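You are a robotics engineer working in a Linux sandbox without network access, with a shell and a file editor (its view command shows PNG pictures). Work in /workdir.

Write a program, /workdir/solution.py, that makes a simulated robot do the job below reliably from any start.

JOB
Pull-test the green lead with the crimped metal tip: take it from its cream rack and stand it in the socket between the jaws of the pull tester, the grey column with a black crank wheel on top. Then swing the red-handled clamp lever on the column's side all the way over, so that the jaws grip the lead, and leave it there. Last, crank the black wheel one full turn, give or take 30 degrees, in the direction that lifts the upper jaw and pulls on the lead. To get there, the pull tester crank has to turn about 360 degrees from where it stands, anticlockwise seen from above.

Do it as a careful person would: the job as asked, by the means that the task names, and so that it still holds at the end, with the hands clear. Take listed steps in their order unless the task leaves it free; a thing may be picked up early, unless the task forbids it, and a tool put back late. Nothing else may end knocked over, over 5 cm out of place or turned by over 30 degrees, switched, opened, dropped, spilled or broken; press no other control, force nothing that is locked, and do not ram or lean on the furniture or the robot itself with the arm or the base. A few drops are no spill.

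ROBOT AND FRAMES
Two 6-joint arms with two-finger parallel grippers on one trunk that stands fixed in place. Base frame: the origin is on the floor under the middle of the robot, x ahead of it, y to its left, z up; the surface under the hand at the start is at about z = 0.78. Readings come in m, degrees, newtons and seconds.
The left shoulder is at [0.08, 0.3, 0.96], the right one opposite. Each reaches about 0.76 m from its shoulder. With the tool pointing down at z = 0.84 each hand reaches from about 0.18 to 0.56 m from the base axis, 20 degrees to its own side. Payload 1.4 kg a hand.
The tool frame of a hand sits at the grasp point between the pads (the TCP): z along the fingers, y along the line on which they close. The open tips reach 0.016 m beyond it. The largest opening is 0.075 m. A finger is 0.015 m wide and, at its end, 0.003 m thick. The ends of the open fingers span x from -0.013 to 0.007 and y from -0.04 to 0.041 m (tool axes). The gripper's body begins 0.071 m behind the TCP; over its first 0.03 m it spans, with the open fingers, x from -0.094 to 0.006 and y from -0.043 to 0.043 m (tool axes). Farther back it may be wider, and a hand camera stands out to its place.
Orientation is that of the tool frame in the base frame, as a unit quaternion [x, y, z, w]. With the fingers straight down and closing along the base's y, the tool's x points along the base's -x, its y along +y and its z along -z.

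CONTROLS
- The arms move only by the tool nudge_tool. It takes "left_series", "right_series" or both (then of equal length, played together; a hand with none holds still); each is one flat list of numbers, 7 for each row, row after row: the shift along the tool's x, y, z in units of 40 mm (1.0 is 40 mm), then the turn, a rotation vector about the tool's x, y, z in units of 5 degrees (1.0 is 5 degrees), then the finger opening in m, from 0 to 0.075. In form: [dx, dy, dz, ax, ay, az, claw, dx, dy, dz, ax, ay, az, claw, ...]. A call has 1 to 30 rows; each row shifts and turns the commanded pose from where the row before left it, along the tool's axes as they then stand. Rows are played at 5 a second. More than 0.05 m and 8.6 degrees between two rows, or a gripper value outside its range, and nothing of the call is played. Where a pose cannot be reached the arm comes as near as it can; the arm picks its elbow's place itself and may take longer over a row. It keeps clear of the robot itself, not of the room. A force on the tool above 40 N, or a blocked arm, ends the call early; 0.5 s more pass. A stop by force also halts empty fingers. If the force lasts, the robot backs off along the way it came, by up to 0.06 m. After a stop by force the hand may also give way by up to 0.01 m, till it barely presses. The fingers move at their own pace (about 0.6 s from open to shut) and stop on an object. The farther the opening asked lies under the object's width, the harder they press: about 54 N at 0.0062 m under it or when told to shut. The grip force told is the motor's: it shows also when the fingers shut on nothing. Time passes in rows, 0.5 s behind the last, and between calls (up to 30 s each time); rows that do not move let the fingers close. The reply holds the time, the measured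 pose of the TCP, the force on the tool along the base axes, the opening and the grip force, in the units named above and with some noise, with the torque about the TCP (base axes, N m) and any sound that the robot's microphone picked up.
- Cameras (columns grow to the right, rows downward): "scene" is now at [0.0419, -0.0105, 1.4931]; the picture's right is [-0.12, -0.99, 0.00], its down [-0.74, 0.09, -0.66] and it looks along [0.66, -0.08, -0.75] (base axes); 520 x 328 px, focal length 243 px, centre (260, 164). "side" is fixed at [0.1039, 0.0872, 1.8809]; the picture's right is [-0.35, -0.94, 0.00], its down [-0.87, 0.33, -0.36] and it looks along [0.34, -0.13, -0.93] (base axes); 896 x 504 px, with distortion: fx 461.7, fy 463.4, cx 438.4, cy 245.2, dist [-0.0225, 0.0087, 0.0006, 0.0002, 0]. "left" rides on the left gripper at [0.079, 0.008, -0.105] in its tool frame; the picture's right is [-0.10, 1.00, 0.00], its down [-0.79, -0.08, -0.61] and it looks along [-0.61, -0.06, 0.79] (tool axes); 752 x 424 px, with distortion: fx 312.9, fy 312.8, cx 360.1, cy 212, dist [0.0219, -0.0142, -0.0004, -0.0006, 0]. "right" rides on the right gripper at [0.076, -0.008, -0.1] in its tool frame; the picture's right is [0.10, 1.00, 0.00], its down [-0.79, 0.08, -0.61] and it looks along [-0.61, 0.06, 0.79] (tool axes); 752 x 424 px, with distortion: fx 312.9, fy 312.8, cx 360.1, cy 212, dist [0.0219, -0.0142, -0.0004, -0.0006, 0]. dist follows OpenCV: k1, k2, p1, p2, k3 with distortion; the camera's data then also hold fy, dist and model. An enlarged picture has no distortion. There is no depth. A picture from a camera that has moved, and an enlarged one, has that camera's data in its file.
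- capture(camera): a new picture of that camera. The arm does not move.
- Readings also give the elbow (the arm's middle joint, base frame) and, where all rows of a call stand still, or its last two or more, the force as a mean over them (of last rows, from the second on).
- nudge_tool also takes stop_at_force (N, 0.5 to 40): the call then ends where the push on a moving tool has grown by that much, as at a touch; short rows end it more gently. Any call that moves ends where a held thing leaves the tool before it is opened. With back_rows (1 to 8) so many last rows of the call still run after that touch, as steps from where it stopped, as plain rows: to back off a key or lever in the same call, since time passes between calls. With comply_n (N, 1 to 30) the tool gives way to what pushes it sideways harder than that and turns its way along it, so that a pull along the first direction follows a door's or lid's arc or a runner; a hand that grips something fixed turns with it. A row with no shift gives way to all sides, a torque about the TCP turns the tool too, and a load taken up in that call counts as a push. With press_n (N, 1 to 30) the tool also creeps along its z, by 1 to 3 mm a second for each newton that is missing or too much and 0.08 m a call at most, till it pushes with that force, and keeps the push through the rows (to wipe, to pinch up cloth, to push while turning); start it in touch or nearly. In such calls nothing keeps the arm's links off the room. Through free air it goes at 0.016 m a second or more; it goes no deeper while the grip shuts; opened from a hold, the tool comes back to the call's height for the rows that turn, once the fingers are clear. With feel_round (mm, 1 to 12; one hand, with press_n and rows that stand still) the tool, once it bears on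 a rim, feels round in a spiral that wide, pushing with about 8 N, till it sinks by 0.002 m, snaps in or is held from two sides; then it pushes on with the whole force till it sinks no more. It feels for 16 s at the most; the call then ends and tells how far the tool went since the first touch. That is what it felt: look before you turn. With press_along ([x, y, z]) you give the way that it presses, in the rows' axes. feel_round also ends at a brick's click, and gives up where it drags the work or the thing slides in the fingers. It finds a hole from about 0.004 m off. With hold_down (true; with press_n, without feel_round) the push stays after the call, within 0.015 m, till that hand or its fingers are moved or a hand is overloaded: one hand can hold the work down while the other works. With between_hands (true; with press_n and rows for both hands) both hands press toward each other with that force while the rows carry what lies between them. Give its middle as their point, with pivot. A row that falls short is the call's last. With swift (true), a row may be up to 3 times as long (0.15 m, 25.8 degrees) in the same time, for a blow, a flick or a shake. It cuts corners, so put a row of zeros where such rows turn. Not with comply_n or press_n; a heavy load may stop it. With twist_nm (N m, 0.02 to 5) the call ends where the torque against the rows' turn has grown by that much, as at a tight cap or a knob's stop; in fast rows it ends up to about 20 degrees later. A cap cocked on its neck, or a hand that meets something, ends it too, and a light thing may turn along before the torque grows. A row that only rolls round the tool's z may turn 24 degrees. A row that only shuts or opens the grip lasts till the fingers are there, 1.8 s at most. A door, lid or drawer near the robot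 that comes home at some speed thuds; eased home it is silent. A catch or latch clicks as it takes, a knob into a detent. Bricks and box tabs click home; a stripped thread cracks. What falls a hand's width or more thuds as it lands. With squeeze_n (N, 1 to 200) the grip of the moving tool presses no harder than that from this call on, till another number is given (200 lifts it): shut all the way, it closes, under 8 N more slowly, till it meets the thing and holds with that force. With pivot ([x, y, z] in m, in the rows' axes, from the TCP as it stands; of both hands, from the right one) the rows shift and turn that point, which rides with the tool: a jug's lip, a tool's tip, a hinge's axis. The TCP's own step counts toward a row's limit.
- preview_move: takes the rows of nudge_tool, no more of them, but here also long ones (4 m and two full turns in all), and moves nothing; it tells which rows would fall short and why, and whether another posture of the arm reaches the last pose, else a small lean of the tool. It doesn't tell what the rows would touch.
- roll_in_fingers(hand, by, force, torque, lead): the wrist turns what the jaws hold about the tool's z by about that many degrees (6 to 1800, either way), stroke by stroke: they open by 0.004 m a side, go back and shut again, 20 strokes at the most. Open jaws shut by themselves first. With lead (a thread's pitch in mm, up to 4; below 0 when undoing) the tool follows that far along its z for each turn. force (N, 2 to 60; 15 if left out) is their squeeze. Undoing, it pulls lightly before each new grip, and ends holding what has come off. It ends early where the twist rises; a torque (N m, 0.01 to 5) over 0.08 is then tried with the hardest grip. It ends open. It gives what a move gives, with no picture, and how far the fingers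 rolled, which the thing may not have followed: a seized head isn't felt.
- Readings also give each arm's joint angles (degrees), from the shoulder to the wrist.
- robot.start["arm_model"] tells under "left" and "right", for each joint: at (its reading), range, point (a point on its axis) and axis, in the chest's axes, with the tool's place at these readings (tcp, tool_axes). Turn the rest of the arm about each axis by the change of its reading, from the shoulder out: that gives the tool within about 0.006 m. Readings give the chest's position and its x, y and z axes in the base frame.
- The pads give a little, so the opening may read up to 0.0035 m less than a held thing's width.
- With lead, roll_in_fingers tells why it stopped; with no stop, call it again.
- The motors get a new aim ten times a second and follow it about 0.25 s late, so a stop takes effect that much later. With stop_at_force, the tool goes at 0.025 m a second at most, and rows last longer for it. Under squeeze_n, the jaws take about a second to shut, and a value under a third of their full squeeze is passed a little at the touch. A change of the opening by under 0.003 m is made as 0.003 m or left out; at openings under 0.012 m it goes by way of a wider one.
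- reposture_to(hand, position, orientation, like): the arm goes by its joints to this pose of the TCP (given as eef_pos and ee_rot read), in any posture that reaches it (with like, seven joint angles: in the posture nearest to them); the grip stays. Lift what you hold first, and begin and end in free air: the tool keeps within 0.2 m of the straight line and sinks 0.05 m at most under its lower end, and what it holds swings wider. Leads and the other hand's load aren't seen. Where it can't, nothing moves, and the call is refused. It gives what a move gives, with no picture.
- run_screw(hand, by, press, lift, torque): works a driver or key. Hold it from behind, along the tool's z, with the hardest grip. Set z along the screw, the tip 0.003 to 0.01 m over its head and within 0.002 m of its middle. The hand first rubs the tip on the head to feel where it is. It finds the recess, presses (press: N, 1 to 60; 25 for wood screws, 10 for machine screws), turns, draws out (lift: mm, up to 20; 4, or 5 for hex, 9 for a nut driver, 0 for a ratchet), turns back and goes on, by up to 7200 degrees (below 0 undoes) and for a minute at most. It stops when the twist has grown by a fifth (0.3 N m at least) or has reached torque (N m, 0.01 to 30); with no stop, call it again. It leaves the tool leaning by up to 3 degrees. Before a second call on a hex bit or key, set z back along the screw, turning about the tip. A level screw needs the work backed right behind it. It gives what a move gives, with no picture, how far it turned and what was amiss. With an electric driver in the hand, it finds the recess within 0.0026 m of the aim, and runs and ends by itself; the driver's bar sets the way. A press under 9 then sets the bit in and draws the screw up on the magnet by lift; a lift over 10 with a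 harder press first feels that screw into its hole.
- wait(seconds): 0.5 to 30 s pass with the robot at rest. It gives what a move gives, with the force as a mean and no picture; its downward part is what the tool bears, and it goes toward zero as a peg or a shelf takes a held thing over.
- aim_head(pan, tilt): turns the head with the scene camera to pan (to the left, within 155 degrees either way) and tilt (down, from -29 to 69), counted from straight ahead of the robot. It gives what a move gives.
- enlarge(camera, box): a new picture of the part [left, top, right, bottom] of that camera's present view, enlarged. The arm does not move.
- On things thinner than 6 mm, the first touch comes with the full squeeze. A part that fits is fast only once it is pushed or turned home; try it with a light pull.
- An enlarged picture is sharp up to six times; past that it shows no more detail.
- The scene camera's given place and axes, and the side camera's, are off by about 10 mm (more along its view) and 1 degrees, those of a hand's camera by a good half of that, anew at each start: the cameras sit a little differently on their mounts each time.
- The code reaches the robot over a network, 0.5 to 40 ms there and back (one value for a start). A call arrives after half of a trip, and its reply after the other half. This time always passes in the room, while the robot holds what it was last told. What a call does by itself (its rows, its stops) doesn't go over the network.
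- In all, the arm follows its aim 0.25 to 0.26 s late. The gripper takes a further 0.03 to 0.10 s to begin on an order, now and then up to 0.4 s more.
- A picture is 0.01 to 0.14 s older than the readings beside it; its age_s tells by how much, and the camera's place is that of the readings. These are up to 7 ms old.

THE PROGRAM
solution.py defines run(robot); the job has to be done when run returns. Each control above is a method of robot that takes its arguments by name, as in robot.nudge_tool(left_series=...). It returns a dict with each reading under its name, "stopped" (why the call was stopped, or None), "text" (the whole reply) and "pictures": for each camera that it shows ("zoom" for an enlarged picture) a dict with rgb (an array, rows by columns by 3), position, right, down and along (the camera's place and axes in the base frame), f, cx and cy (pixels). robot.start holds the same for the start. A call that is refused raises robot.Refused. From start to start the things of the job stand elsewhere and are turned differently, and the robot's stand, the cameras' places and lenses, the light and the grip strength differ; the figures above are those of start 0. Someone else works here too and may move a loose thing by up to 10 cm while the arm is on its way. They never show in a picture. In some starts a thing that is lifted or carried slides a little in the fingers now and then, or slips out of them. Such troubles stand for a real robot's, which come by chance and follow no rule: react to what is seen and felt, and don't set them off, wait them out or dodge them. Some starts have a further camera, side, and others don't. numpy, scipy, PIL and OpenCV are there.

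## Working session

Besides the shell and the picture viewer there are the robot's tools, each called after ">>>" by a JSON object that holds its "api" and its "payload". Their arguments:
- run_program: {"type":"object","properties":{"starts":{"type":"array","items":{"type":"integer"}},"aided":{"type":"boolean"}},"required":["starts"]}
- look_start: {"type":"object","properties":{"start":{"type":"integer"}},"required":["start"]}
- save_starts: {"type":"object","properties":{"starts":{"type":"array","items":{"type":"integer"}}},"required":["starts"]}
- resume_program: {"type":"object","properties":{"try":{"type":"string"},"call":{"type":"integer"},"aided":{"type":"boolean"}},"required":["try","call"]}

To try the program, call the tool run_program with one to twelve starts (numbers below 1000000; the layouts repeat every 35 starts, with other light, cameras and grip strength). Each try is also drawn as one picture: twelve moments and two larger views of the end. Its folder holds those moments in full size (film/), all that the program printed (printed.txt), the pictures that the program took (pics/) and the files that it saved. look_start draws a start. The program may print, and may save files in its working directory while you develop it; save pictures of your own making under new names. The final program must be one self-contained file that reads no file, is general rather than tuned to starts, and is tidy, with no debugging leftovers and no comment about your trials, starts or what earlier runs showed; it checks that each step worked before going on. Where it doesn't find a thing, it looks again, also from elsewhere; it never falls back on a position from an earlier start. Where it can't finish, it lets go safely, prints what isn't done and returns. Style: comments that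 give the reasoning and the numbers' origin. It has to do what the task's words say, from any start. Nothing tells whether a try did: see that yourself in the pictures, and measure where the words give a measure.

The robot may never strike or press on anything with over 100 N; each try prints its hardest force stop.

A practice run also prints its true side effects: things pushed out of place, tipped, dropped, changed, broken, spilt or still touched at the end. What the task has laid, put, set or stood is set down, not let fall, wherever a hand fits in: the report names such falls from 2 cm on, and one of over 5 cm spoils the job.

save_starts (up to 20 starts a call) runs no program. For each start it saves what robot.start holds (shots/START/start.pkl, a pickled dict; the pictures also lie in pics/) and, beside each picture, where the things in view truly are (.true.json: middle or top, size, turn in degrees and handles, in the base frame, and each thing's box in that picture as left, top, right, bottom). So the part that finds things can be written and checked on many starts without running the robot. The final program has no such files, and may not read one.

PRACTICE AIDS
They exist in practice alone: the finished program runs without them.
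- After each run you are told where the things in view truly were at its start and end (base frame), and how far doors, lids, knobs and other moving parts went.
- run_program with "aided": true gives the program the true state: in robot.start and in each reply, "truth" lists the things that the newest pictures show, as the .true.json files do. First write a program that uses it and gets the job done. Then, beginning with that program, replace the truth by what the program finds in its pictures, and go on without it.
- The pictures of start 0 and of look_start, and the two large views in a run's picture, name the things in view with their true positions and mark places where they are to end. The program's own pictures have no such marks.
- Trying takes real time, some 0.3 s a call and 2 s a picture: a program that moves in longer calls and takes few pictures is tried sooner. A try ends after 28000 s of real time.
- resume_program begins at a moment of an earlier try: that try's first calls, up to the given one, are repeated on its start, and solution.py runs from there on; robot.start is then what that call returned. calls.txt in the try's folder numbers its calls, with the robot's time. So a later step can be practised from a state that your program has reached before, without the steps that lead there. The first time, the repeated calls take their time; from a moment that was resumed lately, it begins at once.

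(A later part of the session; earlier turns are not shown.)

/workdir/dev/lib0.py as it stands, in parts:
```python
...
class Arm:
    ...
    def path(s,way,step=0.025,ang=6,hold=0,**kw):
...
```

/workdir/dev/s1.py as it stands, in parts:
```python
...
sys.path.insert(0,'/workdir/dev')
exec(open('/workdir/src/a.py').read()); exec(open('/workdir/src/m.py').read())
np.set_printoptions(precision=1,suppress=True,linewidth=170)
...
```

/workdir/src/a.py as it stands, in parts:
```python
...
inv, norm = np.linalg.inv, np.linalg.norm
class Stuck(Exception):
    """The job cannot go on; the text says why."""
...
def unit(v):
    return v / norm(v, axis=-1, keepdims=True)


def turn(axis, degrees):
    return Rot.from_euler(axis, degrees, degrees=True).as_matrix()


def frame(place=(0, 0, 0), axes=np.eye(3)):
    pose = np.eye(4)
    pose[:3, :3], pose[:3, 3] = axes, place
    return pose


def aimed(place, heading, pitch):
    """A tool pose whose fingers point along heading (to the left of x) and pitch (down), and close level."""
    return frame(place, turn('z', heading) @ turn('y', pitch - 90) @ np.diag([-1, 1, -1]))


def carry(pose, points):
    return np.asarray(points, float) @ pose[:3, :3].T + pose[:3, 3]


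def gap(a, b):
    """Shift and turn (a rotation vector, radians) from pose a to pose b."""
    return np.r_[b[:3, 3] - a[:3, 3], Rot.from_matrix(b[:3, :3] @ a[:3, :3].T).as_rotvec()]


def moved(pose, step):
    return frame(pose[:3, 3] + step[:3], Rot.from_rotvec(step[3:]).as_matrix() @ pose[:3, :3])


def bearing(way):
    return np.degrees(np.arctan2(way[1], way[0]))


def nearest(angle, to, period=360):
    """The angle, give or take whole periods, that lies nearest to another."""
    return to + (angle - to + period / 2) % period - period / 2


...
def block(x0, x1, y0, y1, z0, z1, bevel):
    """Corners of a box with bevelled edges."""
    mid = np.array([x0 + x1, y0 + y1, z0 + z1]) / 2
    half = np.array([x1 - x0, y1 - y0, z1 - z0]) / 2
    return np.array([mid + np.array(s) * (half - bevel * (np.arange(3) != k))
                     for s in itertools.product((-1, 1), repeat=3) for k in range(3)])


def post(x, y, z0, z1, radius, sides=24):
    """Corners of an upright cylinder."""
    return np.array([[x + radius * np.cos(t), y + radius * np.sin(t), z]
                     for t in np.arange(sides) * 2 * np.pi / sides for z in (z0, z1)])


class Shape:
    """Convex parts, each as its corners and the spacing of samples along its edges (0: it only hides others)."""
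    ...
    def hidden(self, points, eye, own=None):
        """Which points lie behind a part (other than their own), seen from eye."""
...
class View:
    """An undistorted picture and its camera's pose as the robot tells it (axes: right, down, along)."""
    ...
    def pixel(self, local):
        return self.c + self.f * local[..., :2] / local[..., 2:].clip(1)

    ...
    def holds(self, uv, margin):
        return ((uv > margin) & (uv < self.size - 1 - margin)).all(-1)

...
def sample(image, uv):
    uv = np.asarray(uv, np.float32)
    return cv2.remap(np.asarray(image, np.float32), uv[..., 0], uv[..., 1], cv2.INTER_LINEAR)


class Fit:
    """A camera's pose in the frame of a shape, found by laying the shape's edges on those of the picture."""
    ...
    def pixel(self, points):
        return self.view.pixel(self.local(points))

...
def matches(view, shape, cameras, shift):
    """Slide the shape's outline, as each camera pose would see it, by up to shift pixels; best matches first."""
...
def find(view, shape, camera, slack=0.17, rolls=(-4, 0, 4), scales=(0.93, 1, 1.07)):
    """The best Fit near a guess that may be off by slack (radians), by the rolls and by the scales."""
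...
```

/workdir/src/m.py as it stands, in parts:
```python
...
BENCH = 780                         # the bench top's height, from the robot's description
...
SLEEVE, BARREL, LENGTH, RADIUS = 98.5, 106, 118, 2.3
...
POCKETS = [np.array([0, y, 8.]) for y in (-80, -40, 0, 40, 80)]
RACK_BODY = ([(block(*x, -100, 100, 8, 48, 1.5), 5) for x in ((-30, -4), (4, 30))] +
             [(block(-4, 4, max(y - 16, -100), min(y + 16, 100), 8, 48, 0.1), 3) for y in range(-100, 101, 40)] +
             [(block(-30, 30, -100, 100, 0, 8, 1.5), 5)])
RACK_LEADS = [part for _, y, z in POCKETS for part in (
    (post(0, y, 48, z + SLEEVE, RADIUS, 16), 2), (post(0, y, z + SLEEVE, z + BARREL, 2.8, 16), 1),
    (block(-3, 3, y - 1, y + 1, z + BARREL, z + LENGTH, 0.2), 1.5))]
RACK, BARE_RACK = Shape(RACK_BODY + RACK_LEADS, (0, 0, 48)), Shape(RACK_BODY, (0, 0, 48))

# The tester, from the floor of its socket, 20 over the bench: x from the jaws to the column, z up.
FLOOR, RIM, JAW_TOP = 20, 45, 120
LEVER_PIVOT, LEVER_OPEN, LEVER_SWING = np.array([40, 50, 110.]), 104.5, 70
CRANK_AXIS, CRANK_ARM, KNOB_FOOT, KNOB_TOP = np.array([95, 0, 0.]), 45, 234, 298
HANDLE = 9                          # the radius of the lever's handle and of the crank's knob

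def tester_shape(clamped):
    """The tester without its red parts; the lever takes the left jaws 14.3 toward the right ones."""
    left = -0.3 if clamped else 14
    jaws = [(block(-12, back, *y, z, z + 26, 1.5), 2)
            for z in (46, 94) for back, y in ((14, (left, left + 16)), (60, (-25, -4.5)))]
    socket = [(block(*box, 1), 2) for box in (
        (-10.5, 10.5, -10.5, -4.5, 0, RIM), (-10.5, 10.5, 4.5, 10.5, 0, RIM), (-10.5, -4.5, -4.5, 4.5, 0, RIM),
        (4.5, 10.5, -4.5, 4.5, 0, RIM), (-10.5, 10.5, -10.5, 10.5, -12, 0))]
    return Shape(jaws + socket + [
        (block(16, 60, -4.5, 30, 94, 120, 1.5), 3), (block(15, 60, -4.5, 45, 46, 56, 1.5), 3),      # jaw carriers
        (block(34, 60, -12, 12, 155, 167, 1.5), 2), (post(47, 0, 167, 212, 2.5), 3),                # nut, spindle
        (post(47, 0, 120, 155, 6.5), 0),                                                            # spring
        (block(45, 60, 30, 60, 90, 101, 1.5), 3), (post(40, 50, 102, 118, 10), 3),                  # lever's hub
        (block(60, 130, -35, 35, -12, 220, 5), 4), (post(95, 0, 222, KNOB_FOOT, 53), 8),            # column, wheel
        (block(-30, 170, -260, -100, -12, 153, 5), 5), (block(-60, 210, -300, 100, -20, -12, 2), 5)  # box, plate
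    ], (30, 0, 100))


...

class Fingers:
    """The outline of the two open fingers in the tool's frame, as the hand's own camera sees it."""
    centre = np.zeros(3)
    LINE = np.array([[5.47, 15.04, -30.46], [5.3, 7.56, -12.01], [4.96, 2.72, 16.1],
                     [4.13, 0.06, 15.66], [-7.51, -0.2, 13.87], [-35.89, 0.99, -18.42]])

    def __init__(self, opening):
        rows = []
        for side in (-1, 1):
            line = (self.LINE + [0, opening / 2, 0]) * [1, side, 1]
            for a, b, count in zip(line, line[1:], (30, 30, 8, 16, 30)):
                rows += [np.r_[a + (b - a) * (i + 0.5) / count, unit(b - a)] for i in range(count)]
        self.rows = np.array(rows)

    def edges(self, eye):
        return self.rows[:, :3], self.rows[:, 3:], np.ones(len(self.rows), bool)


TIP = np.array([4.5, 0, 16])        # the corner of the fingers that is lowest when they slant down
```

```bash
cd /workdir; python3 - <<'EOF'
s=open('src/m.py').read()
s=s.replace('''RACK, BARE_RACK = Shape(RACK_BODY + RACK_LEADS, (0, 0, 48)), Shape(RACK_BODY, (0, 0, 48))
''','''RACK = Shape(RACK_BODY + RACK_LEADS, (0, 0, 48))
RACK_BLOCK = Shape([(block(-30, 30, -100, 100, 0, 48, 1.5), 4)], (0, 0, 48))
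''')
old=s[s.index('def tester_shape'):s.index('class Fingers')]
new='''TESTER_BULK = [(block(60, 130, -35, 35, -12, 220, 5), 4), (post(95, 0, 222, KNOB_FOOT, 53), 8),     # column, wheel
               (block(-30, 170, -260, -100, -12, 153, 5), 5), (block(-60, 210, -300, 100, -20, -12, 2), 5)]  # box, plate


def tester_shape(left):
    """The tester without its red parts, with the faces of its moving jaws at y = left."""
    jaws = [(block(-12, back, *y, z, z + 26, 1.5), 2)
            for z in (46, 94) for back, y in ((14, (left, left + 16)), (60, (-25, -4.5)))]
    socket = [(block(*box, 1), 2) for box in (
        (-10.5, 10.5, -10.5, -4.5, 0, RIM), (-10.5, 10.5, 4.5, 10.5, 0, RIM), (-10.5, -4.5, -4.5, 4.5, 0, RIM),
        (4.5, 10.5, -4.5, 4.5, 0, RIM), (-10.5, 10.5, -10.5, 10.5, -12, 0))]
    return Shape(TESTER_BULK + jaws + socket + [
        (block(16, 60, -4.5, 30, 94, 120, 1.5), 3), (block(15, 60, -4.5, 45, 46, 56, 1.5), 3),      # jaw carriers
        (block(34, 60, -12, 12, 155, 167, 1.5), 2), (post(47, 0, 167, 212, 2.5), 3),                # nut, spindle
        (post(47, 0, 120, 155, 6.5), 0),                                                            # spring
        (block(45, 60, 30, 60, 90, 101, 1.5), 3), (post(40, 50, 102, 118, 10), 3)], (30, 0, 100))   # lever's hub


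OPEN_TESTER, CLAMPED_TESTER = tester_shape(14), tester_shape(-0.3)
FAR_TESTER = Shape(TESTER_BULK + [(block(-12, 60, -25, 30, 0, JAW_TOP, 1), 0)], (60, -80, 100))


'''
s=s.replace(old,new)
open('src/m.py','w').write(s)
EOF
cat > src/v.py <<'EOF'


# ---------------------------------------------------------------- reading the pictures

def on_bench(fit, camera, height, period):
    """The upright pose of a fitted shape whose origin is at a known height: one picture tells distance poorly."""
    pose, eye = camera @ inv(fit.camera), camera[:3, 3]
    ray = carry(pose, fit.shape.centre) - eye
    axes = turn('z', nearest(bearing(pose[:3, 0]), 0, period))
    return frame(eye + ray * (height + fit.shape.centre[2] - eye[2]) / ray[2] - axes @ fit.shape.centre, axes)


def candidates(view, shape, height, period, yaws):
    """The four likeliest distinct poses of a shape on the part of the bench that the arms reach."""
    cameras = [inv(frame([x, y, height], turn('z', yaw))) @ view.pose
               for x in range(150, 751, 100) for y in range(-400, 401, 100) for yaw in yaws]
    cameras = [camera for camera in cameras if view.holds(Fit(view, shape, camera).pixel(shape.centre), 10)]
    poses = []
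    for fit in matches(view, shape, cameras, 0.08 * view.f):    # 0.08 radians bridge half a step of that grid
        pose = on_bench(fit, view.pose, height, period)
        if len(poses) < 4 and all(norm(pose[:3, 3] - other[:3, 3]) > 50 for other in poses):
            poses.append(pose)
    return poses


def trace(fit, solid, foot, neck, reach):
    """Move the line from foot to neck across the line of sight, by up to reach, onto a green sleeve.

    Gives the new ends and the share of the line's visible part that is green. The bench is green too, so what
    counts is a band as wide as the sleeve that is greener than both its sides.
    """
    rgb = fit.view.rgb.astype(np.float32)
    green = np.clip(rgb[..., 1] - np.maximum(rgb[..., 0], rgb[..., 2]), 0, None)
    ends = np.mgrid[:81, :81].reshape(2, -1).T
    for cell in (reach / 40, 0.05):
        across = unit(np.cross(neck - foot, fit.eye - neck))
        t = np.linspace(0.03, 0.97, 90)
        line = foot + t[:, None] * (neck - foot)
        seen = fit.view.holds(fit.pixel(line), 2) & ~solid.hidden(line, fit.eye)
        if seen.sum() < 10:
            return foot, neck, 0
        t, line, d = t[seen], line[seen], np.arange(-40, 41) * cell
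        core, left, right = (
            sample(green, fit.pixel(line[:, None] + (d[:, None] + np.linspace(*band, 9)).reshape(-1, 1) * across))
            .reshape(len(t), len(d), -1).mean(2) for band in ((-2, 2), (-4.2, -2.5), (2.5, 4.2)))
        ridge = np.clip(core - np.maximum(left, right), 0, None)
        cells = np.rint(ends[:, :1] * (1 - t) + ends[:, 1:] * t).astype(int)
        best = np.sqrt(ridge)[np.arange(len(t)), cells].sum(1).argmax()
        foot, neck = foot + d[ends[best, 0]] * across, neck + d[ends[best, 1]] * across
    pick = np.arange(len(t)), cells[best]
    return foot, neck, np.mean(ridge[pick] > np.maximum(4, 0.25 * core[pick]))


def collar(fit, foot, neck, reach):
    """The point of a traced line, within reach of its neck, where green sleeve meets brass; None if there is none."""
    along = unit(neck - foot)
    across = unit(np.cross(along, fit.eye - neck))
    axis = neck + np.arange(-reach - 4, reach + 4, 0.1)[:, None] * along
    skin = axis + 2.5 * np.cross(across, along)
    rgb = sample(fit.view.rgb, fit.pixel(skin[:, None] + np.linspace(-1.5, 1.5, 7)[:, None] * across)).mean(1)
    mean = np.array([np.convolve(channel, np.ones(40) / 40, 'valid') for channel in rgb.T]).T     # over 4 mm
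    below, above = mean[:-40], mean[40:]
    i = ((below[:, 1] - below[:, 0]) - (above[:, 1] - above[:, 0])).argmax()
    green = below[i, 1] > 1.2 * max(below[i, 0], below[i, 2])
    brass = above[i, 0] > 0.85 * above[i, 1] and min(above[i, :2]) > 1.15 * above[i, 2]     # olive where it is shaded
    collar.last = below[i], above[i]
    return axis[i + 40] if green and brass else None


def red_angle(fit, ends, angles):
    """The angle at which a red handle, whose axis has ends(angle), stands out best; None if it doesn't show."""
    rgb = fit.view.rgb.astype(np.float32)
    red = np.clip(((rgb[..., 0] - rgb[..., 1:].max(2)) / (rgb[..., 0] + 20) - 0.2) / 0.2, 0, 1)
    scores = []
    for angle in angles:
        a, b = ends(angle)
        along = unit(b - a)
        across = unit(np.cross(along, fit.eye - a))
        line = np.linspace(a + 3 * along, b - 3 * along, 15)
        inside, left, right = (
            sample(red, fit.pixel(line[:, None] + HANDLE * np.linspace(*band, 9)[:, None] * across)).mean()
            for band in ((-0.95, 0.95), (-1.5, -1.05), (1.05, 1.5)))
        scores.append(inside - (left + right) / 4)
    red_angle.last = max(scores)
    return angles[np.argmax(scores)] if max(scores) > 0.5 else None


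def lever_point(angle, radius):
    """A point of the lever's axis when it has been swung by angle."""
    return LEVER_PIVOT + turn('z', LEVER_OPEN + angle) @ [radius, 0, 0]


def knob_point(angle, height):
    """A point of the knob's axis when the crank points along angle."""
    return CRANK_AXIS + turn('z', angle) @ [CRANK_ARM, 0, height]


def lever_angle(fit):
    return red_angle(fit, lambda a: (lever_point(a, 46), lever_point(a, 82)), np.arange(-10, 81))


def crank_angle(fit):
    return red_angle(fit, lambda a: (knob_point(a, KNOB_FOOT), knob_point(a, KNOB_TOP)), np.arange(-180, 180))
EOF
cat > src/r.py <<'EOF'


# ---------------------------------------------------------------- the arms

class Arm:
    """One arm. reading is the tool's pose as the motors tell it, pose the same as corrected by the last look,
    aim the commanded pose."""
    STIFFNESS = np.array([80, 80, 80, 10, 10, 10]) * 1000.      # N mm per radian: force read over joint lag

    def __init__(self, start, side, call):
        self.side, self.call = side, call
        model = start['arm_model'][side]
        self.joints = [i for i, (low, high) in enumerate(model['range']) if high > low]
        chest = frame(np.array(start['chest position']) * 1000, np.array(start['chest axes']).T)
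        self.axes = unit(np.array(model['axis'])[self.joints]) @ chest[:3, :3].T
        self.points = carry(chest, np.array(model['point'])[self.joints] * 1000)
        self.zero = np.radians(model['at'])[self.joints]
        self.low, self.high = np.radians(model['range'])[self.joints].T
        self.tool = chest @ frame(np.array(model['tcp']) * 1000,
                                  Rot.from_matrix(np.array(model['tool_axes']).T).as_matrix())
        self.offset, self.twist = np.zeros(3), np.eye(4)
        self.read(start)
        self.aim, self.claw = self.reading, min(self.width, 75)
        self.told_mount = self.mount = inv(self.reading) @ View(start['pictures'][side]).pose
        # Over its starting place the hand is clear of everything and out of the head camera's way.
        self.ready = aimed(self.reading[:3, 3] + [0, 0, 100], 0, 78)

    def read(self, reply):
        self.reading = frame(np.array(reply[self.side + '_eef_pos']) * 1000,
                             Rot.from_quat(reply[self.side + '_ee_rot']).as_matrix())
        self.force, self.width = np.array(reply[self.side + '_force']), reply[self.side + '_width'] * 1000
        self.q = np.radians(reply[self.side + '_joint angles'])[self.joints]

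    @property
    def pose(self):
        return frame(self.offset) @ self.reading @ self.twist

    def as_read(self, pose):
        return frame(-self.offset) @ pose @ self.twist.T

    def correct(self, pose):
        """The error of the readings is mostly the wrist's, so its turn rides with the tool."""
        self.offset = pose[:3, 3] - self.reading[:3, 3]
        self.twist = frame(axes=self.reading[:3, :3].T @ pose[:3, :3])

    def forward(self, q):
        """The tool's pose and Jacobian at joint angles q (radians)."""
        pose, axes, points = np.eye(4), [], []
        turns = Rot.from_rotvec(self.axes * (q - self.zero)[:, None]).as_matrix()
        for axis, point, R in zip(self.axes, self.points, turns):
            axes.append(pose[:3, :3] @ axis)
            points.append(carry(pose, point))
            pose = pose @ frame(point - R @ point, R)
        pose = pose @ self.tool
        return pose, np.c_[np.cross(axes, pose[:3, 3] - points), axes].T

    def solve(self, goal):
        """Joint angles near the present ones for a pose, and by how much they miss it."""
        q, goal, weight = self.q, self.as_read(goal), np.array([1, 1, 1, 100, 100, 100])
        for _ in range(30):
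            pose, J = self.forward(q)
            miss, J = gap(pose, goal) * weight, J * weight[:, None]
            if norm(miss) < 0.02:
                break
            step = np.linalg.solve(J.T @ J + 4 * np.eye(6), J.T @ miss)
            q = np.clip(q + step / max(1, np.abs(step).max() / 0.3), self.low, self.high)
        return q, norm(miss)

    def steepest(self, poses, pitches):
        """The first of the pitches at which all of poses(pitch) are in reach with 2 degrees to spare."""
        return next((pitch for pitch in pitches if all(self.solve(pose)[1] < 0.5 for pose in poses(pitch + 2))),
                    pitches[-1])

    def play(self, aims, step=30, rest=2, **options):
        """Command the aims in turn, in rows of step mm and 6 degrees at most; False if the robot stopped short."""
        rows = []
        for aim in aims:
            start, way = self.aim, gap(self.aim, aim)
            count = int(max(norm(way[:3]) / step, np.degrees(norm(way[3:])) / 6)) + 1
            for i in range(count):
                last, self.aim = self.aim, moved(start, way * (i + 1) / count)
                row = gap(np.eye(4), inv(last) @ self.aim)
                rows.append([*row[:3] / 40, *np.degrees(row[3:]) / 5, self.claw / 1000])
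        rows += [[0] * 6 + [self.claw / 1000]] * rest
        for i in range(0, len(rows), 30):
            if self.call('nudge_tool', **{self.side + '_series': np.ravel(rows[i:i + 30]).tolist()}, **options)['stopped']:
                self.aim = self.reading         # a stop makes the measured pose the commanded one
                return False
        return True

    def go(self, *goals, step=30):
        """Through free air. Friction leaves the tool up to 10 mm and 2 degrees off; more is made up for once."""
        for _ in range(2):
            arrived = self.play([self.as_read(goal) for goal in goals], step)
            miss = gap(self.pose, goals[-1])
            if arrived and norm(miss[:3]) < 15 and np.degrees(norm(miss[3:])) < 3:
                return True
            if not arrived:
                return False
            self.aim, goals = self.reading, goals[-1:]
        return False

    def shift(self, way, step=30, rest=2):
        return self.play([frame(way) @ self.aim], step, rest)

    def grip(self, opening, **options):
        self.claw = opening
        self.play([], rest=4, **options)

    def lower(self, point, goal, stride=4):
        """Bring a point of the tool's frame down to a goal, and give what is left of the way.

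        A steady descent keeps the joints' friction on one side, so the tool can be steered to a millimetre.
        The command goes no more than 20 mm beyond the goal, which bounds the push on anything in the way.
        """
        miss = goal - carry(self.pose, point)
        allowance = 20 - miss[2]
        while miss[2] < -1 and allowance > 0:
            down = np.clip(-0.6 * miss[2], 1, stride)
            if not self.shift([*np.clip(0.7 * miss[:2], -4, 4), -down], step=2, rest=1):
                break
            allowance -= down
            miss = goal - carry(self.pose, point)
        return miss

    def drive(self, path, angle, end, stride, most):
        """Take a gripped handle along path(degrees) from about angle toward end, and give the angle reached.

        Sideways the arm yields 4 mm a newton, and less along itself, so a stiff handle would lag and the hand
        would slide off it. The command is therefore led by the joint angles that make a push along the path. The
        push grows while the hand lags, up to most newtons; a handle that stands still under that is at its stop.
        """
        sense, push, stalls = np.sign(end - angle), 0, 0
        for _ in range(40):
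            angles = np.arange(-20, 70) * sense + angle
            last, angle = angle, angles[np.argmin([norm(path(a)[:3, 3] - self.pose[:3, 3]) for a in angles])]
            pressing = push >= most or norm(self.force) > most + 3
            stalls = stalls + 1 if pressing and sense * (angle - last) < 1.5 else 0
            if sense * (end - angle) < 2 or stalls == 2 or self.width < HANDLE:
                break
            goal = path(angle + sense * min(stride, sense * (end - angle) + 2))
            way = unit(path(angle + sense * (stride + 1))[:3, 3] - path(angle + sense * (stride - 1))[:3, 3])
            J = self.forward(self.solve(goal)[0])[1]
            lead = J @ (J[:3].T @ way * push / self.STIFFNESS)
            self.note('drive', angle, push)
            if not self.play([moved(self.as_read(goal), lead)], step=8):
                break
            lag = (goal[:3, 3] - self.pose[:3, 3]) @ way
            push = np.clip(push + min(0.6 * (lag - 2), 0 if norm(self.force) > most + 3 else 4), 0, most)
        self.play([self.as_read(path(angle))], step=10)     # the arm must not spring on when the fingers open
        return angle

    def note(self, *a):
        pass
EOF
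cat > src/j.py <<'EOF'


# ---------------------------------------------------------------- the job

class Lost(Stuck):
    """The lead is not where it was held or put."""


class Job:
    """The left hand does the work; the right one lends its camera for a second view of the lead."""
    # Least share of edge samples that a true fit puts on edges; false fits get about half of what true ones do.
    LEAST = {RACK: 0.27, OPEN_TESTER: 0.19, CLAMPED_TESTER: 0.19, FAR_TESTER: 0.25}
    HEAD_AIMS = ((0, 57), (20, 62), (-20, 62), (0, 45))     # the first shows the bench from its edge to its back

    def __init__(self, robot):
        self.robot = robot
        self.left, self.right = (Arm(robot.start, side, self.call) for side in ('left', 'right'))
        self.to_do = ['the lead is not in the socket', 'the lever is not over', 'the crank has not made its turn']
        self.tester, self.jaws = None, OPEN_TESTER
        self.hold = None            # the lead's foot and axis (z) in the left tool's frame

    def call(self, control, **arguments):
        reply = getattr(self.robot, control)(**arguments)
        self.left.read(reply)
        self.right.read(reply)
        return reply

    # ---- looking

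    def picture(self, camera):
        return View(self.robot.capture(camera=camera)['pictures'][camera])

    def zoom(self, camera, fit, point, times):
        """A Fit carried over to an enlarged picture round a point."""
        half = fit.view.size / 2 / times
        middle = np.clip(fit.pixel(point), half + 0.01, fit.view.size - half - 0.01)
        view = View(self.robot.enlarge(camera=camera, box=np.r_[middle - half, middle + half].tolist())['pictures']['zoom'])
        return Fit(view, fit.shape, fit.camera @ inv(fit.view.pose) @ view.pose)

    def calibrate(self):
        """The left camera sits a little off its told place; the open fingers in its picture tell where."""
        view, arm = View(self.robot.start['pictures']['left']), self.left
        fit = find(view, Fingers(arm.claw), arm.told_mount, 0.1, (-1.5, 0, 1.5), (0.93, 0.96, 1, 1.04, 1.08))
        self.note('calib', fit.score, gap(arm.told_mount, fit.camera) * [1, 1, 1, 57, 57, 57])
        if fit.score > 0.3:
            arm.mount = fit.camera

    def survey(self, rough, fine, height, period, yaws):
        """Poses of a thing, as the head camera finds them and an enlarged picture bears them out."""
        for pan, tilt in self.HEAD_AIMS:
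            self.call('aim_head', pan=pan, tilt=tilt)
            view = self.picture('scene')
            for pose in candidates(view, rough, height, period, yaws):
                close = self.zoom('scene', Fit(view, fine, inv(pose) @ view.pose), fine.centre, 2.5)
                fit = find(close.view, fine, close.camera, 0.03)
                self.note('survey', pose[:3, 3], fit.score)
                if fit.score > self.LEAST[fine]:
                    yield on_bench(fit, fit.view.pose, height, period), fit

    def look(self, arm, shape, pose):
        """Find a thing in a hand's picture and correct that hand's pose by it; None if it isn't seen."""
        for slack, rolls, scales in ((0.17, (-4, 0, 4), (0.93, 1, 1.07)), (0.35, (-9, -3, 3, 9), (0.8, 0.9, 1, 1.1, 1.2))):
            view = self.picture(arm.side)
            arm.reading = view.pose @ inv(arm.told_mount)       # the arm may have crept since its last reply
            fit = find(view, shape, inv(pose) @ arm.pose @ arm.mount, slack, rolls, scales)
            self.note('look', arm.side, fit.score, gap(arm.pose, pose @ fit.camera @ inv(arm.mount)) * [1, 1, 1, 57, 57, 57])
            if fit.score > self.LEAST[shape]:
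                arm.correct(pose @ fit.camera @ inv(arm.mount))
                return fit
        return None

    def look_at_tester(self, arm):
        """The tester is bolted down, so where a look fails, one from a little farther back is tried."""
        fit = self.look(arm, self.jaws, self.tester)
        if fit is None:
            arm.shift(self.tester[:3, :3] @ [-10, 0, 15], step=8)
            fit = self.look(arm, self.jaws, self.tester)
        if fit is None:
            raise Stuck(f'the {arm.side} camera does not find the tester')
        return fit

    def move(self, arm, *goals, step=30):
        if not arm.go(*goals, step=step):
            raise Stuck(f'the {arm.side} hand does not get to where it is sent')

    def note(self, *a):
        pass

    # ---- finding the tester

    def find_tester(self):
        for self.tester, fit in self.survey(FAR_TESTER, FAR_TESTER, BENCH + FLOOR, 360, range(-40, 41, 8)):
            self.crank_start = crank_angle(fit)
            self.note('crank', self.crank_start, red_angle.last, 'lever', lever_angle(fit), red_angle.last)
            if self.crank_start is not None:
                break
        else:
            raise Stuck('the pull tester is not found')
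        # One slant serves rack and socket. The hand's camera hangs under the fingers, and clears the rack's other
        # leads down to 38 degrees; steeper than 48 it no longer sees the socket.
        self.pitch = self.left.steepest(lambda pitch: [self.tester @ aimed([5, 0, 200], 0, pitch)], range(48, 37, -2))

    # ---- taking the lead

    def green_top(self, fit, pockets):
        """The pocket of the green crimped lead and the top of its blade, in the rack's frame; None if not there."""
        for pocket in pockets:
            foot, neck, share = trace(fit, RACK_BLOCK, pocket, pocket + [0, 0, SLEEVE], 9)
            point = collar(fit, foot, neck, 12) if share > 0.5 else None
            self.note('green', pocket[1], share, point, share > .5 and collar.last)
            if point is not None:
                # The collar's height is known, so its line of sight tells how the lead leans in depth, too.
                ray = point - fit.eye
                neck = fit.eye + ray * (pocket[2] + SLEEVE - fit.eye[2]) / ray[2]
                return pocket, pocket + unit(neck - pocket) * LENGTH
        return None

    def take_from(self, rack):
        """Pinch the green lead's blade and lift it clear; False if it isn't in this rack or wasn't caught."""
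        arm = self.left
        heading = np.clip(bearing(rack[:3, 0]), -30, 30)

        def over(point, height):
            return aimed(carry(rack, point) + [0, 0, height], heading, self.pitch) @ frame(-TIP)

        arm.claw = 24               # 11 mm of room a side, and short of the neighbours 40 mm away
        fit = arm.go(over([0, 0, 126], 55)) and self.look(arm, RACK, rack)
        found = fit and self.green_top(fit, POCKETS)
        if not found:
            return False
        fit = arm.go(over(found[1], 30), over(found[1], 16), step=15) and self.look(arm, RACK, rack)
        found = fit and self.green_top(fit, [found[0]])
        if not found:
            return False
        # The blade is 12 long. Its flats keep the lead from rocking, and a short hold lets it go deep in the socket.
        pocket, top = found
        miss = arm.lower(TIP, carry(rack, top - [0, 0, 9]))
        self.note('miss', miss)
        arm.grip(0)
        fit = self.look(arm, RACK, rack)
        self.hold = inv(arm.pose) @ rack @ frame(pocket)
        self.note('tip', carry(inv(rack) @ arm.pose, TIP) - top, arm.width)
        arm.shift([0, 0, 70], step=10)
        return True

    def take(self):
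        self.move(self.left, self.left.ready)
        for rack, _ in self.survey(RACK_BLOCK, RACK, BENCH, 180, range(-90, 90, 9)):
            if self.take_from(rack):
                ahead = rack[:3, 0] * 35
                self.left.shift(ahead + [0, 0, 10])
                return
            self.left.shift([0, 0, 50])
            self.move(self.left, self.left.ready)
        raise Stuck('the green crimped lead is not found')

    # ---- standing it in the socket

    def held_line(self):
        return carry(inv(self.tester) @ self.left.pose @ self.hold, [[0, 0, 0], [0, 0, SLEEVE]])

    def measure_hold(self, reach):
        """Where the lead sits in the fingers: its line from both hands' cameras, its height from the collar."""
        fits = [self.look_at_tester(self.left)]
        foot, neck = self.held_line()
        fits.append(self.zoom('right', self.look_at_tester(self.right), (foot + neck) / 2, 2))
        normals, levels = [], []
        for fit in fits:
            a, b, share = trace(fit, self.jaws, foot, neck, reach)
            self.note('  trace', a, b, share)
            if share < 0.5:
                raise Lost('the lead has left the fingers')
            normals.append(unit(np.cross(a - fit.eye, b - fit.eye)))
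            levels.append(normals[-1] @ fit.eye)
        old = foot, neck
        foot, neck = (np.linalg.solve(normals + [[0, 0, 1]], levels + [point[2]]) for point in (foot, neck))
        up, point = unit(neck - foot), collar(fits[0], foot, neck, 12)
        foot = (neck if point is None else point) - SLEEVE * up
        self.note('stereo', foot, foot + SLEEVE * up, 'moved', foot - old[0], foot + SLEEVE * up - old[1], point is not None, collar.last)
        side = unit(np.cross((inv(self.tester) @ self.left.pose @ self.hold)[:3, 1], up))
        self.hold = inv(self.left.pose) @ self.tester @ frame(foot, np.c_[side, np.cross(up, side), up])
        return foot

    def with_foot_at(self, place, lean=0):
        return self.tester @ frame(place, turn('x', -lean)) @ inv(self.hold)

    def lower_foot(self, height, stride=4):
        return self.left.lower(self.hold[:3, 3], carry(self.tester, [0, 0, height]), stride)

    def stand(self):
        arm = self.left
        # The lead goes into the middle of the open jaws from the front, its foot 23 over the socket's rim.
        self.move(arm, self.with_foot_at([-70, 4.5, 70]))
        self.look_at_tester(arm)
        self.move(arm, self.with_foot_at([-45, 4.5, 68]))
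        # The right camera looks across the left one's line of sight, from over the tester's box.
        self.move(self.right, self.right.ready, self.tester @ aimed([-120, -150, 210], 60, 50))
        self.measure_hold(25)
        for _ in range(4):
            # Leaning 1.5 degrees to the left keeps the lead's top off the fixed jaws, which flank the hole.
            self.move(arm, self.with_foot_at([0, 3, 68], 1.5), step=8)
            self.look_at_tester(arm)
            self.note('miss', self.lower_foot(RIM + 9))
            foot = self.measure_hold(8)
            for _ in range(4):
                if np.abs(foot[:2]).max() < 1 or foot[2] < RIM + 1:
                    break
                arm.shift(self.tester[:3, :3] @ [*-foot[:2], -0.5], step=2)
                self.look_at_tester(arm)
                foot = self.held_line()[0]
                self.note('  foot', foot)
            self.note('miss', self.lower_foot(RIM - 9, 3))
            foot = self.measure_hold(8)
            if foot[2] < RIM - 4 and np.abs(foot[:2]).max() < 4.5:
                break
            arm.shift([0, 0, 30], step=5)
            self.measure_hold(12)
        else:
            raise Stuck('the lead does not go into the socket')
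        # Down till the fingers are just over the upper jaws; the socket guides the last centimetre.
        self.note('miss', self.lower_foot(max(JAW_TOP + 2 - (inv(self.hold) @ [*TIP, 1])[2], 2)))
        self.look_at_tester(arm)
        self.note('release at', self.held_line())
        arm.grip(16)
        self.hold = None
        arm.shift(self.tester[:3, :3] @ [-30, 0, 40], step=15)
        fit = self.look_at_tester(arm)
        foot, neck, share = trace(fit, self.jaws, np.zeros(3), np.array([0, 0, SLEEVE]), 10)
        point = collar(fit, foot, neck, 12)
        self.note('stands', foot, neck, share, point, collar.last)
        self.move(self.right, self.right.ready)

    # ---- the lever

    def throw_lever(self):
        arm = self.left

        def grasp(angle, up=0):
            # The fingers point along the handle, toward its pivot, and so close along the way that it goes.
            return self.tester @ aimed(lever_point(angle, 68) + [0, 0, 3 + up], -60 + angle * 50 / LEVER_SWING, pitch)

        pitch = 45
        angle = 0
        for _ in range(3):
            arm.claw = 40
            self.move(arm, grasp(angle, 70), grasp(angle, 30))
            fit = self.look_at_tester(arm)
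            self.note('lever', lever_angle(fit), red_angle.last)
            self.note('miss', arm.lower(np.zeros(3), grasp(angle)[:3, 3], 8))
            self.look_at_tester(arm)
            arm.grip(0)
            reached = arm.drive(grasp, angle, LEVER_SWING + 10, 7, 24)
            arm.grip(36)
            arm.shift([0, 0, 60], step=15)
            self.jaws = CLAMPED_TESTER
            angle = lever_angle(self.look_at_tester(arm))
            self.note('lever', reached, angle, red_angle.last)
            if angle is not None and angle > LEVER_SWING - 5:
                return
        raise Stuck('the lever does not go all the way over')

    # ---- the crank

    def crank_stroke(self, angle, end):
        arm = self.left
        axis = carry(self.tester, CRANK_AXIS)
        heading = bearing(axis - arm.points[0])
        middle = (angle + end) / 2

        def grasp(a, pitch):
            place = carry(self.tester, knob_point(a, 280))
            return aimed(place, heading + 0.8 * np.clip(a - middle, -25, 25), pitch)

        pitch = arm.steepest(lambda pitch: [grasp(a, pitch) for a in (angle, middle, end)], range(20, -1, -2))
        self.move(arm, grasp(angle, pitch), step=10)
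        self.note('stroke', angle, end, pitch, gap(arm.pose, grasp(angle, pitch)) * [1, 1, 1, 57, 57, 57])
        arm.grip(0, squeeze_n=25)
        reached = arm.drive(lambda a: grasp(a, pitch), angle, end, 12, 24)
        arm.grip(50)
        return reached

    def crank(self):
        arm = self.left
        arm.claw = 50
        self.move(arm, self.tester @ aimed([-40, 30, 250], -25, 30), self.tester @ aimed([10, -5, 285], -30, 25))
        fit = self.look_at_tester(arm)
        self.note('crank', crank_angle(fit), red_angle.last)
        angle, end = self.crank_start, self.crank_start + 360
        for _ in range(12):
            if end - angle < 6:
                break
            angle = self.crank_stroke(angle, angle + (end - angle) / np.ceil((end - angle) / 48))
        self.move(arm, self.tester @ aimed([10, -5, 285], -30, 25), step=15)
        fit = self.look_at_tester(arm)
        self.note('crank', crank_angle(fit), red_angle.last)
        self.move(arm, self.tester @ aimed([-100, 100, 260], -20, 45), arm.ready)
        for _, fit in self.survey(FAR_TESTER, FAR_TESTER, BENCH + FLOOR, 360, range(-40, 41, 8)):
            self.note('crank', crank_angle(fit), red_angle.last, 'lever', lever_angle(fit), red_angle.last)
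            break


def run(robot):
    job = Job(robot)
    try:
        job.calibrate()
        job.find_tester()
        job.take()
        job.stand()
        job.throw_lever()
        job.crank()
    except Stuck as trouble:
        print('Not done:', trouble)
EOF
cat > dev/dbg.py <<'EOF'


np.set_printoptions(precision=1,suppress=True,linewidth=200)
_F=open('log.txt','w'); _S={'truth':{}, 'clock':0}
def _fmt(a):
    if isinstance(a,(float,np.floating)): return '%.2f'%a
    if isinstance(a,(tuple,list)): return '('+' '.join(_fmt(x) for x in a)+')'
    return str(a).replace('\n','')
def _tr():
    t=_S['truth']; o=''
    if 'pull tester clamp lever' in t: o+=' L%.1f'%t['pull tester clamp lever']['now']
    if 'pull tester crank' in t: o+=' C%.1f'%t['pull tester crank']['now']
    return o
def _note(self,*a):
    x=''
    if isinstance(self,Arm): x=' F%s w%.1f'%(self.force,self.width)+_tr()
    print('%.0f'%_S['clock'],*[_fmt(v) for v in a],x,file=_F,flush=True)
Job.note=_note; Arm.note=_note
_call=Job.call
def _c(self,control,**k):
    r=_call(self,control,**k); _S['clock']=r['clock']; _S['n']=_S.get('n',0)+1
    if 'truth' in r:
        T={}
        for t in r['truth']: T.setdefault(t['name'],t)
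        _S['truth']=T
    ex=[l for l in r['text'].split('\n') if l.strip() and not any(l.startswith(k) for k in('clock','left_','right_','chest','head','left joints','right joints'))]
    if r['stopped'] or ex: _note(self,'!!',r['stopped'],' | '.join(ex)[:400])
    return r
Job.call=_c
_go=Arm.go
def _g(self,*goals,**k):
    ok=_go(self,*goals,**k); _note(self,'go',self.side,ok,goals[-1][:3,3],gap(goals[-1],self.pose)*[1,1,1,57,57,57]); return ok
Arm.go=_g
_pic=Job.picture
def _p(self,cam):
    r=self.robot.capture(camera=cam)
    if 'truth' in r and self.hold is not None and cam=='left':
        for t in r['truth']:
            if t['name']=='crimped lead': _note(self,'    true lead',np.array(t['centre'])*1000,t['tilt']); break
    return View(r['pictures'][cam])
Job.picture=_p
EOF
cat > build.sh <<'EOF'
#!/bin/bash
cd /workdir; cat src/a.py src/m.py src/v.py src/r.py src/j.py "$@" > solution.py; python3 -c "import ast;ast.parse(open('/workdir/solution.py').read())" && cd /tmp && python3 -c "exec(open('/workdir/solution.py').read())"
EOF
./build.sh dev/dbg.py; wc solution.py
```

```text
  959  6028 46970 solution.py
```

>>> {"api": "run_program", "payload": {"starts": [0], "aided": true}}

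```text
start 0: the program ran to its end; ended at 349 s after 226 calls; force stops 0; side effects: none; picture: runs/015_start0/film.png
truly, at the start (base frame, m): crimped lead middle [0.267, -0.04, 0.847], turned -180.0 degrees; pull tester lead socket top [0.51, 0.02, 0.8], turned -90.0 degrees; pull tester clamp lever middle [0.541, 0.106, 0.91], turned to 0.0 degrees (shut 0.0, open 70.0); pull tester crank middle [0.605, 0.015, 1.032], turned to -0.0 degrees (shut 0.0, open 360.0); parts bin middle [0.33, -0.33, 0.802], turned -90.0 degrees; terminal reel middle [0.33, 0.22, 0.791], turned -1.0 degrees; bare lead middle [0.33, 0.42, 0.847], turned 0.0 degrees; crimped lead middle [0.267, -0.16, 0.847], turned 180.0 degrees; crimping machine start button middle [0.471, 0.349, 0.843], slid to -0.0 (shut 0.0, open 0.004); crimped lead middle [0.267, -0.12, 0.847], turned 180.0 degrees; pull tester zero button middle [0.471, -0.195, 0.843], slid to -0.0 (shut 0.0, open 0.004); crimping machine power switch middle [0.468, 0.407, 0.84], turned to -0.0 degrees (shut 0.0, open 90.0); bare lead middle [0.33, 0.5, 0.847], turned 0.0 degrees; lead rack middle [0.33, 0.5, 0.804], turned -90.0 degrees; sleeved lead middle [0.33, -0.52, 0.847], turned 0.0 degrees; crimped lead middle [0.267, -0.08, 0.847], turned 180.0 degrees
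truly, at the end (base frame, m): crimped lead middle [0.512, 0.018, 0.863], turned 180.0 degrees; pull tester lead socket top [0.51, 0.02, 0.8], turned -90.0 degrees; pull tester clamp lever middle [0.513, 0.075, 0.91], turned to 68.8 degrees (shut 0.0, open 70.0); pull tester crank middle [0.603, 0.015, 1.032], turned to 343.3 degrees (shut 0.0, open 360.0); bare lead middle [0.33, 0.42, 0.847], turned 0.0 degrees; crimped lead middle [0.267, -0.16, 0.847], turned 180.0 degrees; parts bin middle [0.33, -0.33, 0.802], turned -90.0 degrees; terminal reel middle [0.33, 0.22, 0.791], turned -1.0 degrees; crimped lead middle [0.267, -0.12, 0.847], turned 180.0 degrees; crimping machine start button middle [0.471, 0.349, 0.843], slid to -0.0 (shut 0.0, open 0.004); pull tester zero button middle [0.471, -0.195, 0.843], slid to -0.0 (shut 0.0, open 0.004); crimping machine power switch middle [0.468, 0.407, 0.84], turned to -0.0 degrees (shut 0.0, open 90.0); bare lead middle [0.33, 0.5, 0.847], turned 0.0 degrees; crimped lead middle [0.267, -0.08, 0.847], turned 180.0 degrees; pull tester power switch middle [0.468, -0.137, 0.84], turned to -0.0 degrees (shut 0.0, open 90.0); lead rack middle [0.33, 0.5, 0.804], turned -90.0 degrees
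truly, parts that move: pull tester clamp lever turns from 0 (shut) to 70 (open) degrees: 0 at the start, 0 to 70 on the way, 68.8 at the end; pull tester crank turns from 0 (shut) to 360 (open) degrees: -0 at the start, -0 to 343.4 on the way, 343.3 at the end; crimping machine start button slides from 0 (shut) to 4 (open) mm: -0 at the start, -0 to -0 on the way, -0 at the end; pull tester zero button slides from 0 (shut) to 4 (open) mm: -0 at the start, -0 to -0 on the way, -0 at the end; crimping machine power switch turns from 0 (shut) to 90 (open) degrees: -0 at the start, -0 to -0 on the way, -0 at the end; pull tester power switch turns from 0 (shut) to 90 (open) degrees: -0 at the start, -0 to -0 on the way, -0 at the end; pull tester upper jaw slides from 0 (shut) to 18 (open) mm: 0 at the start, 0 to 14.4 on the way, 14.4 at the end; pull tester lower jaw slides from 0 (shut) to 18 (open) mm: 0 at the start, 0 to 14.2 on the way, 14.2 at the end
```

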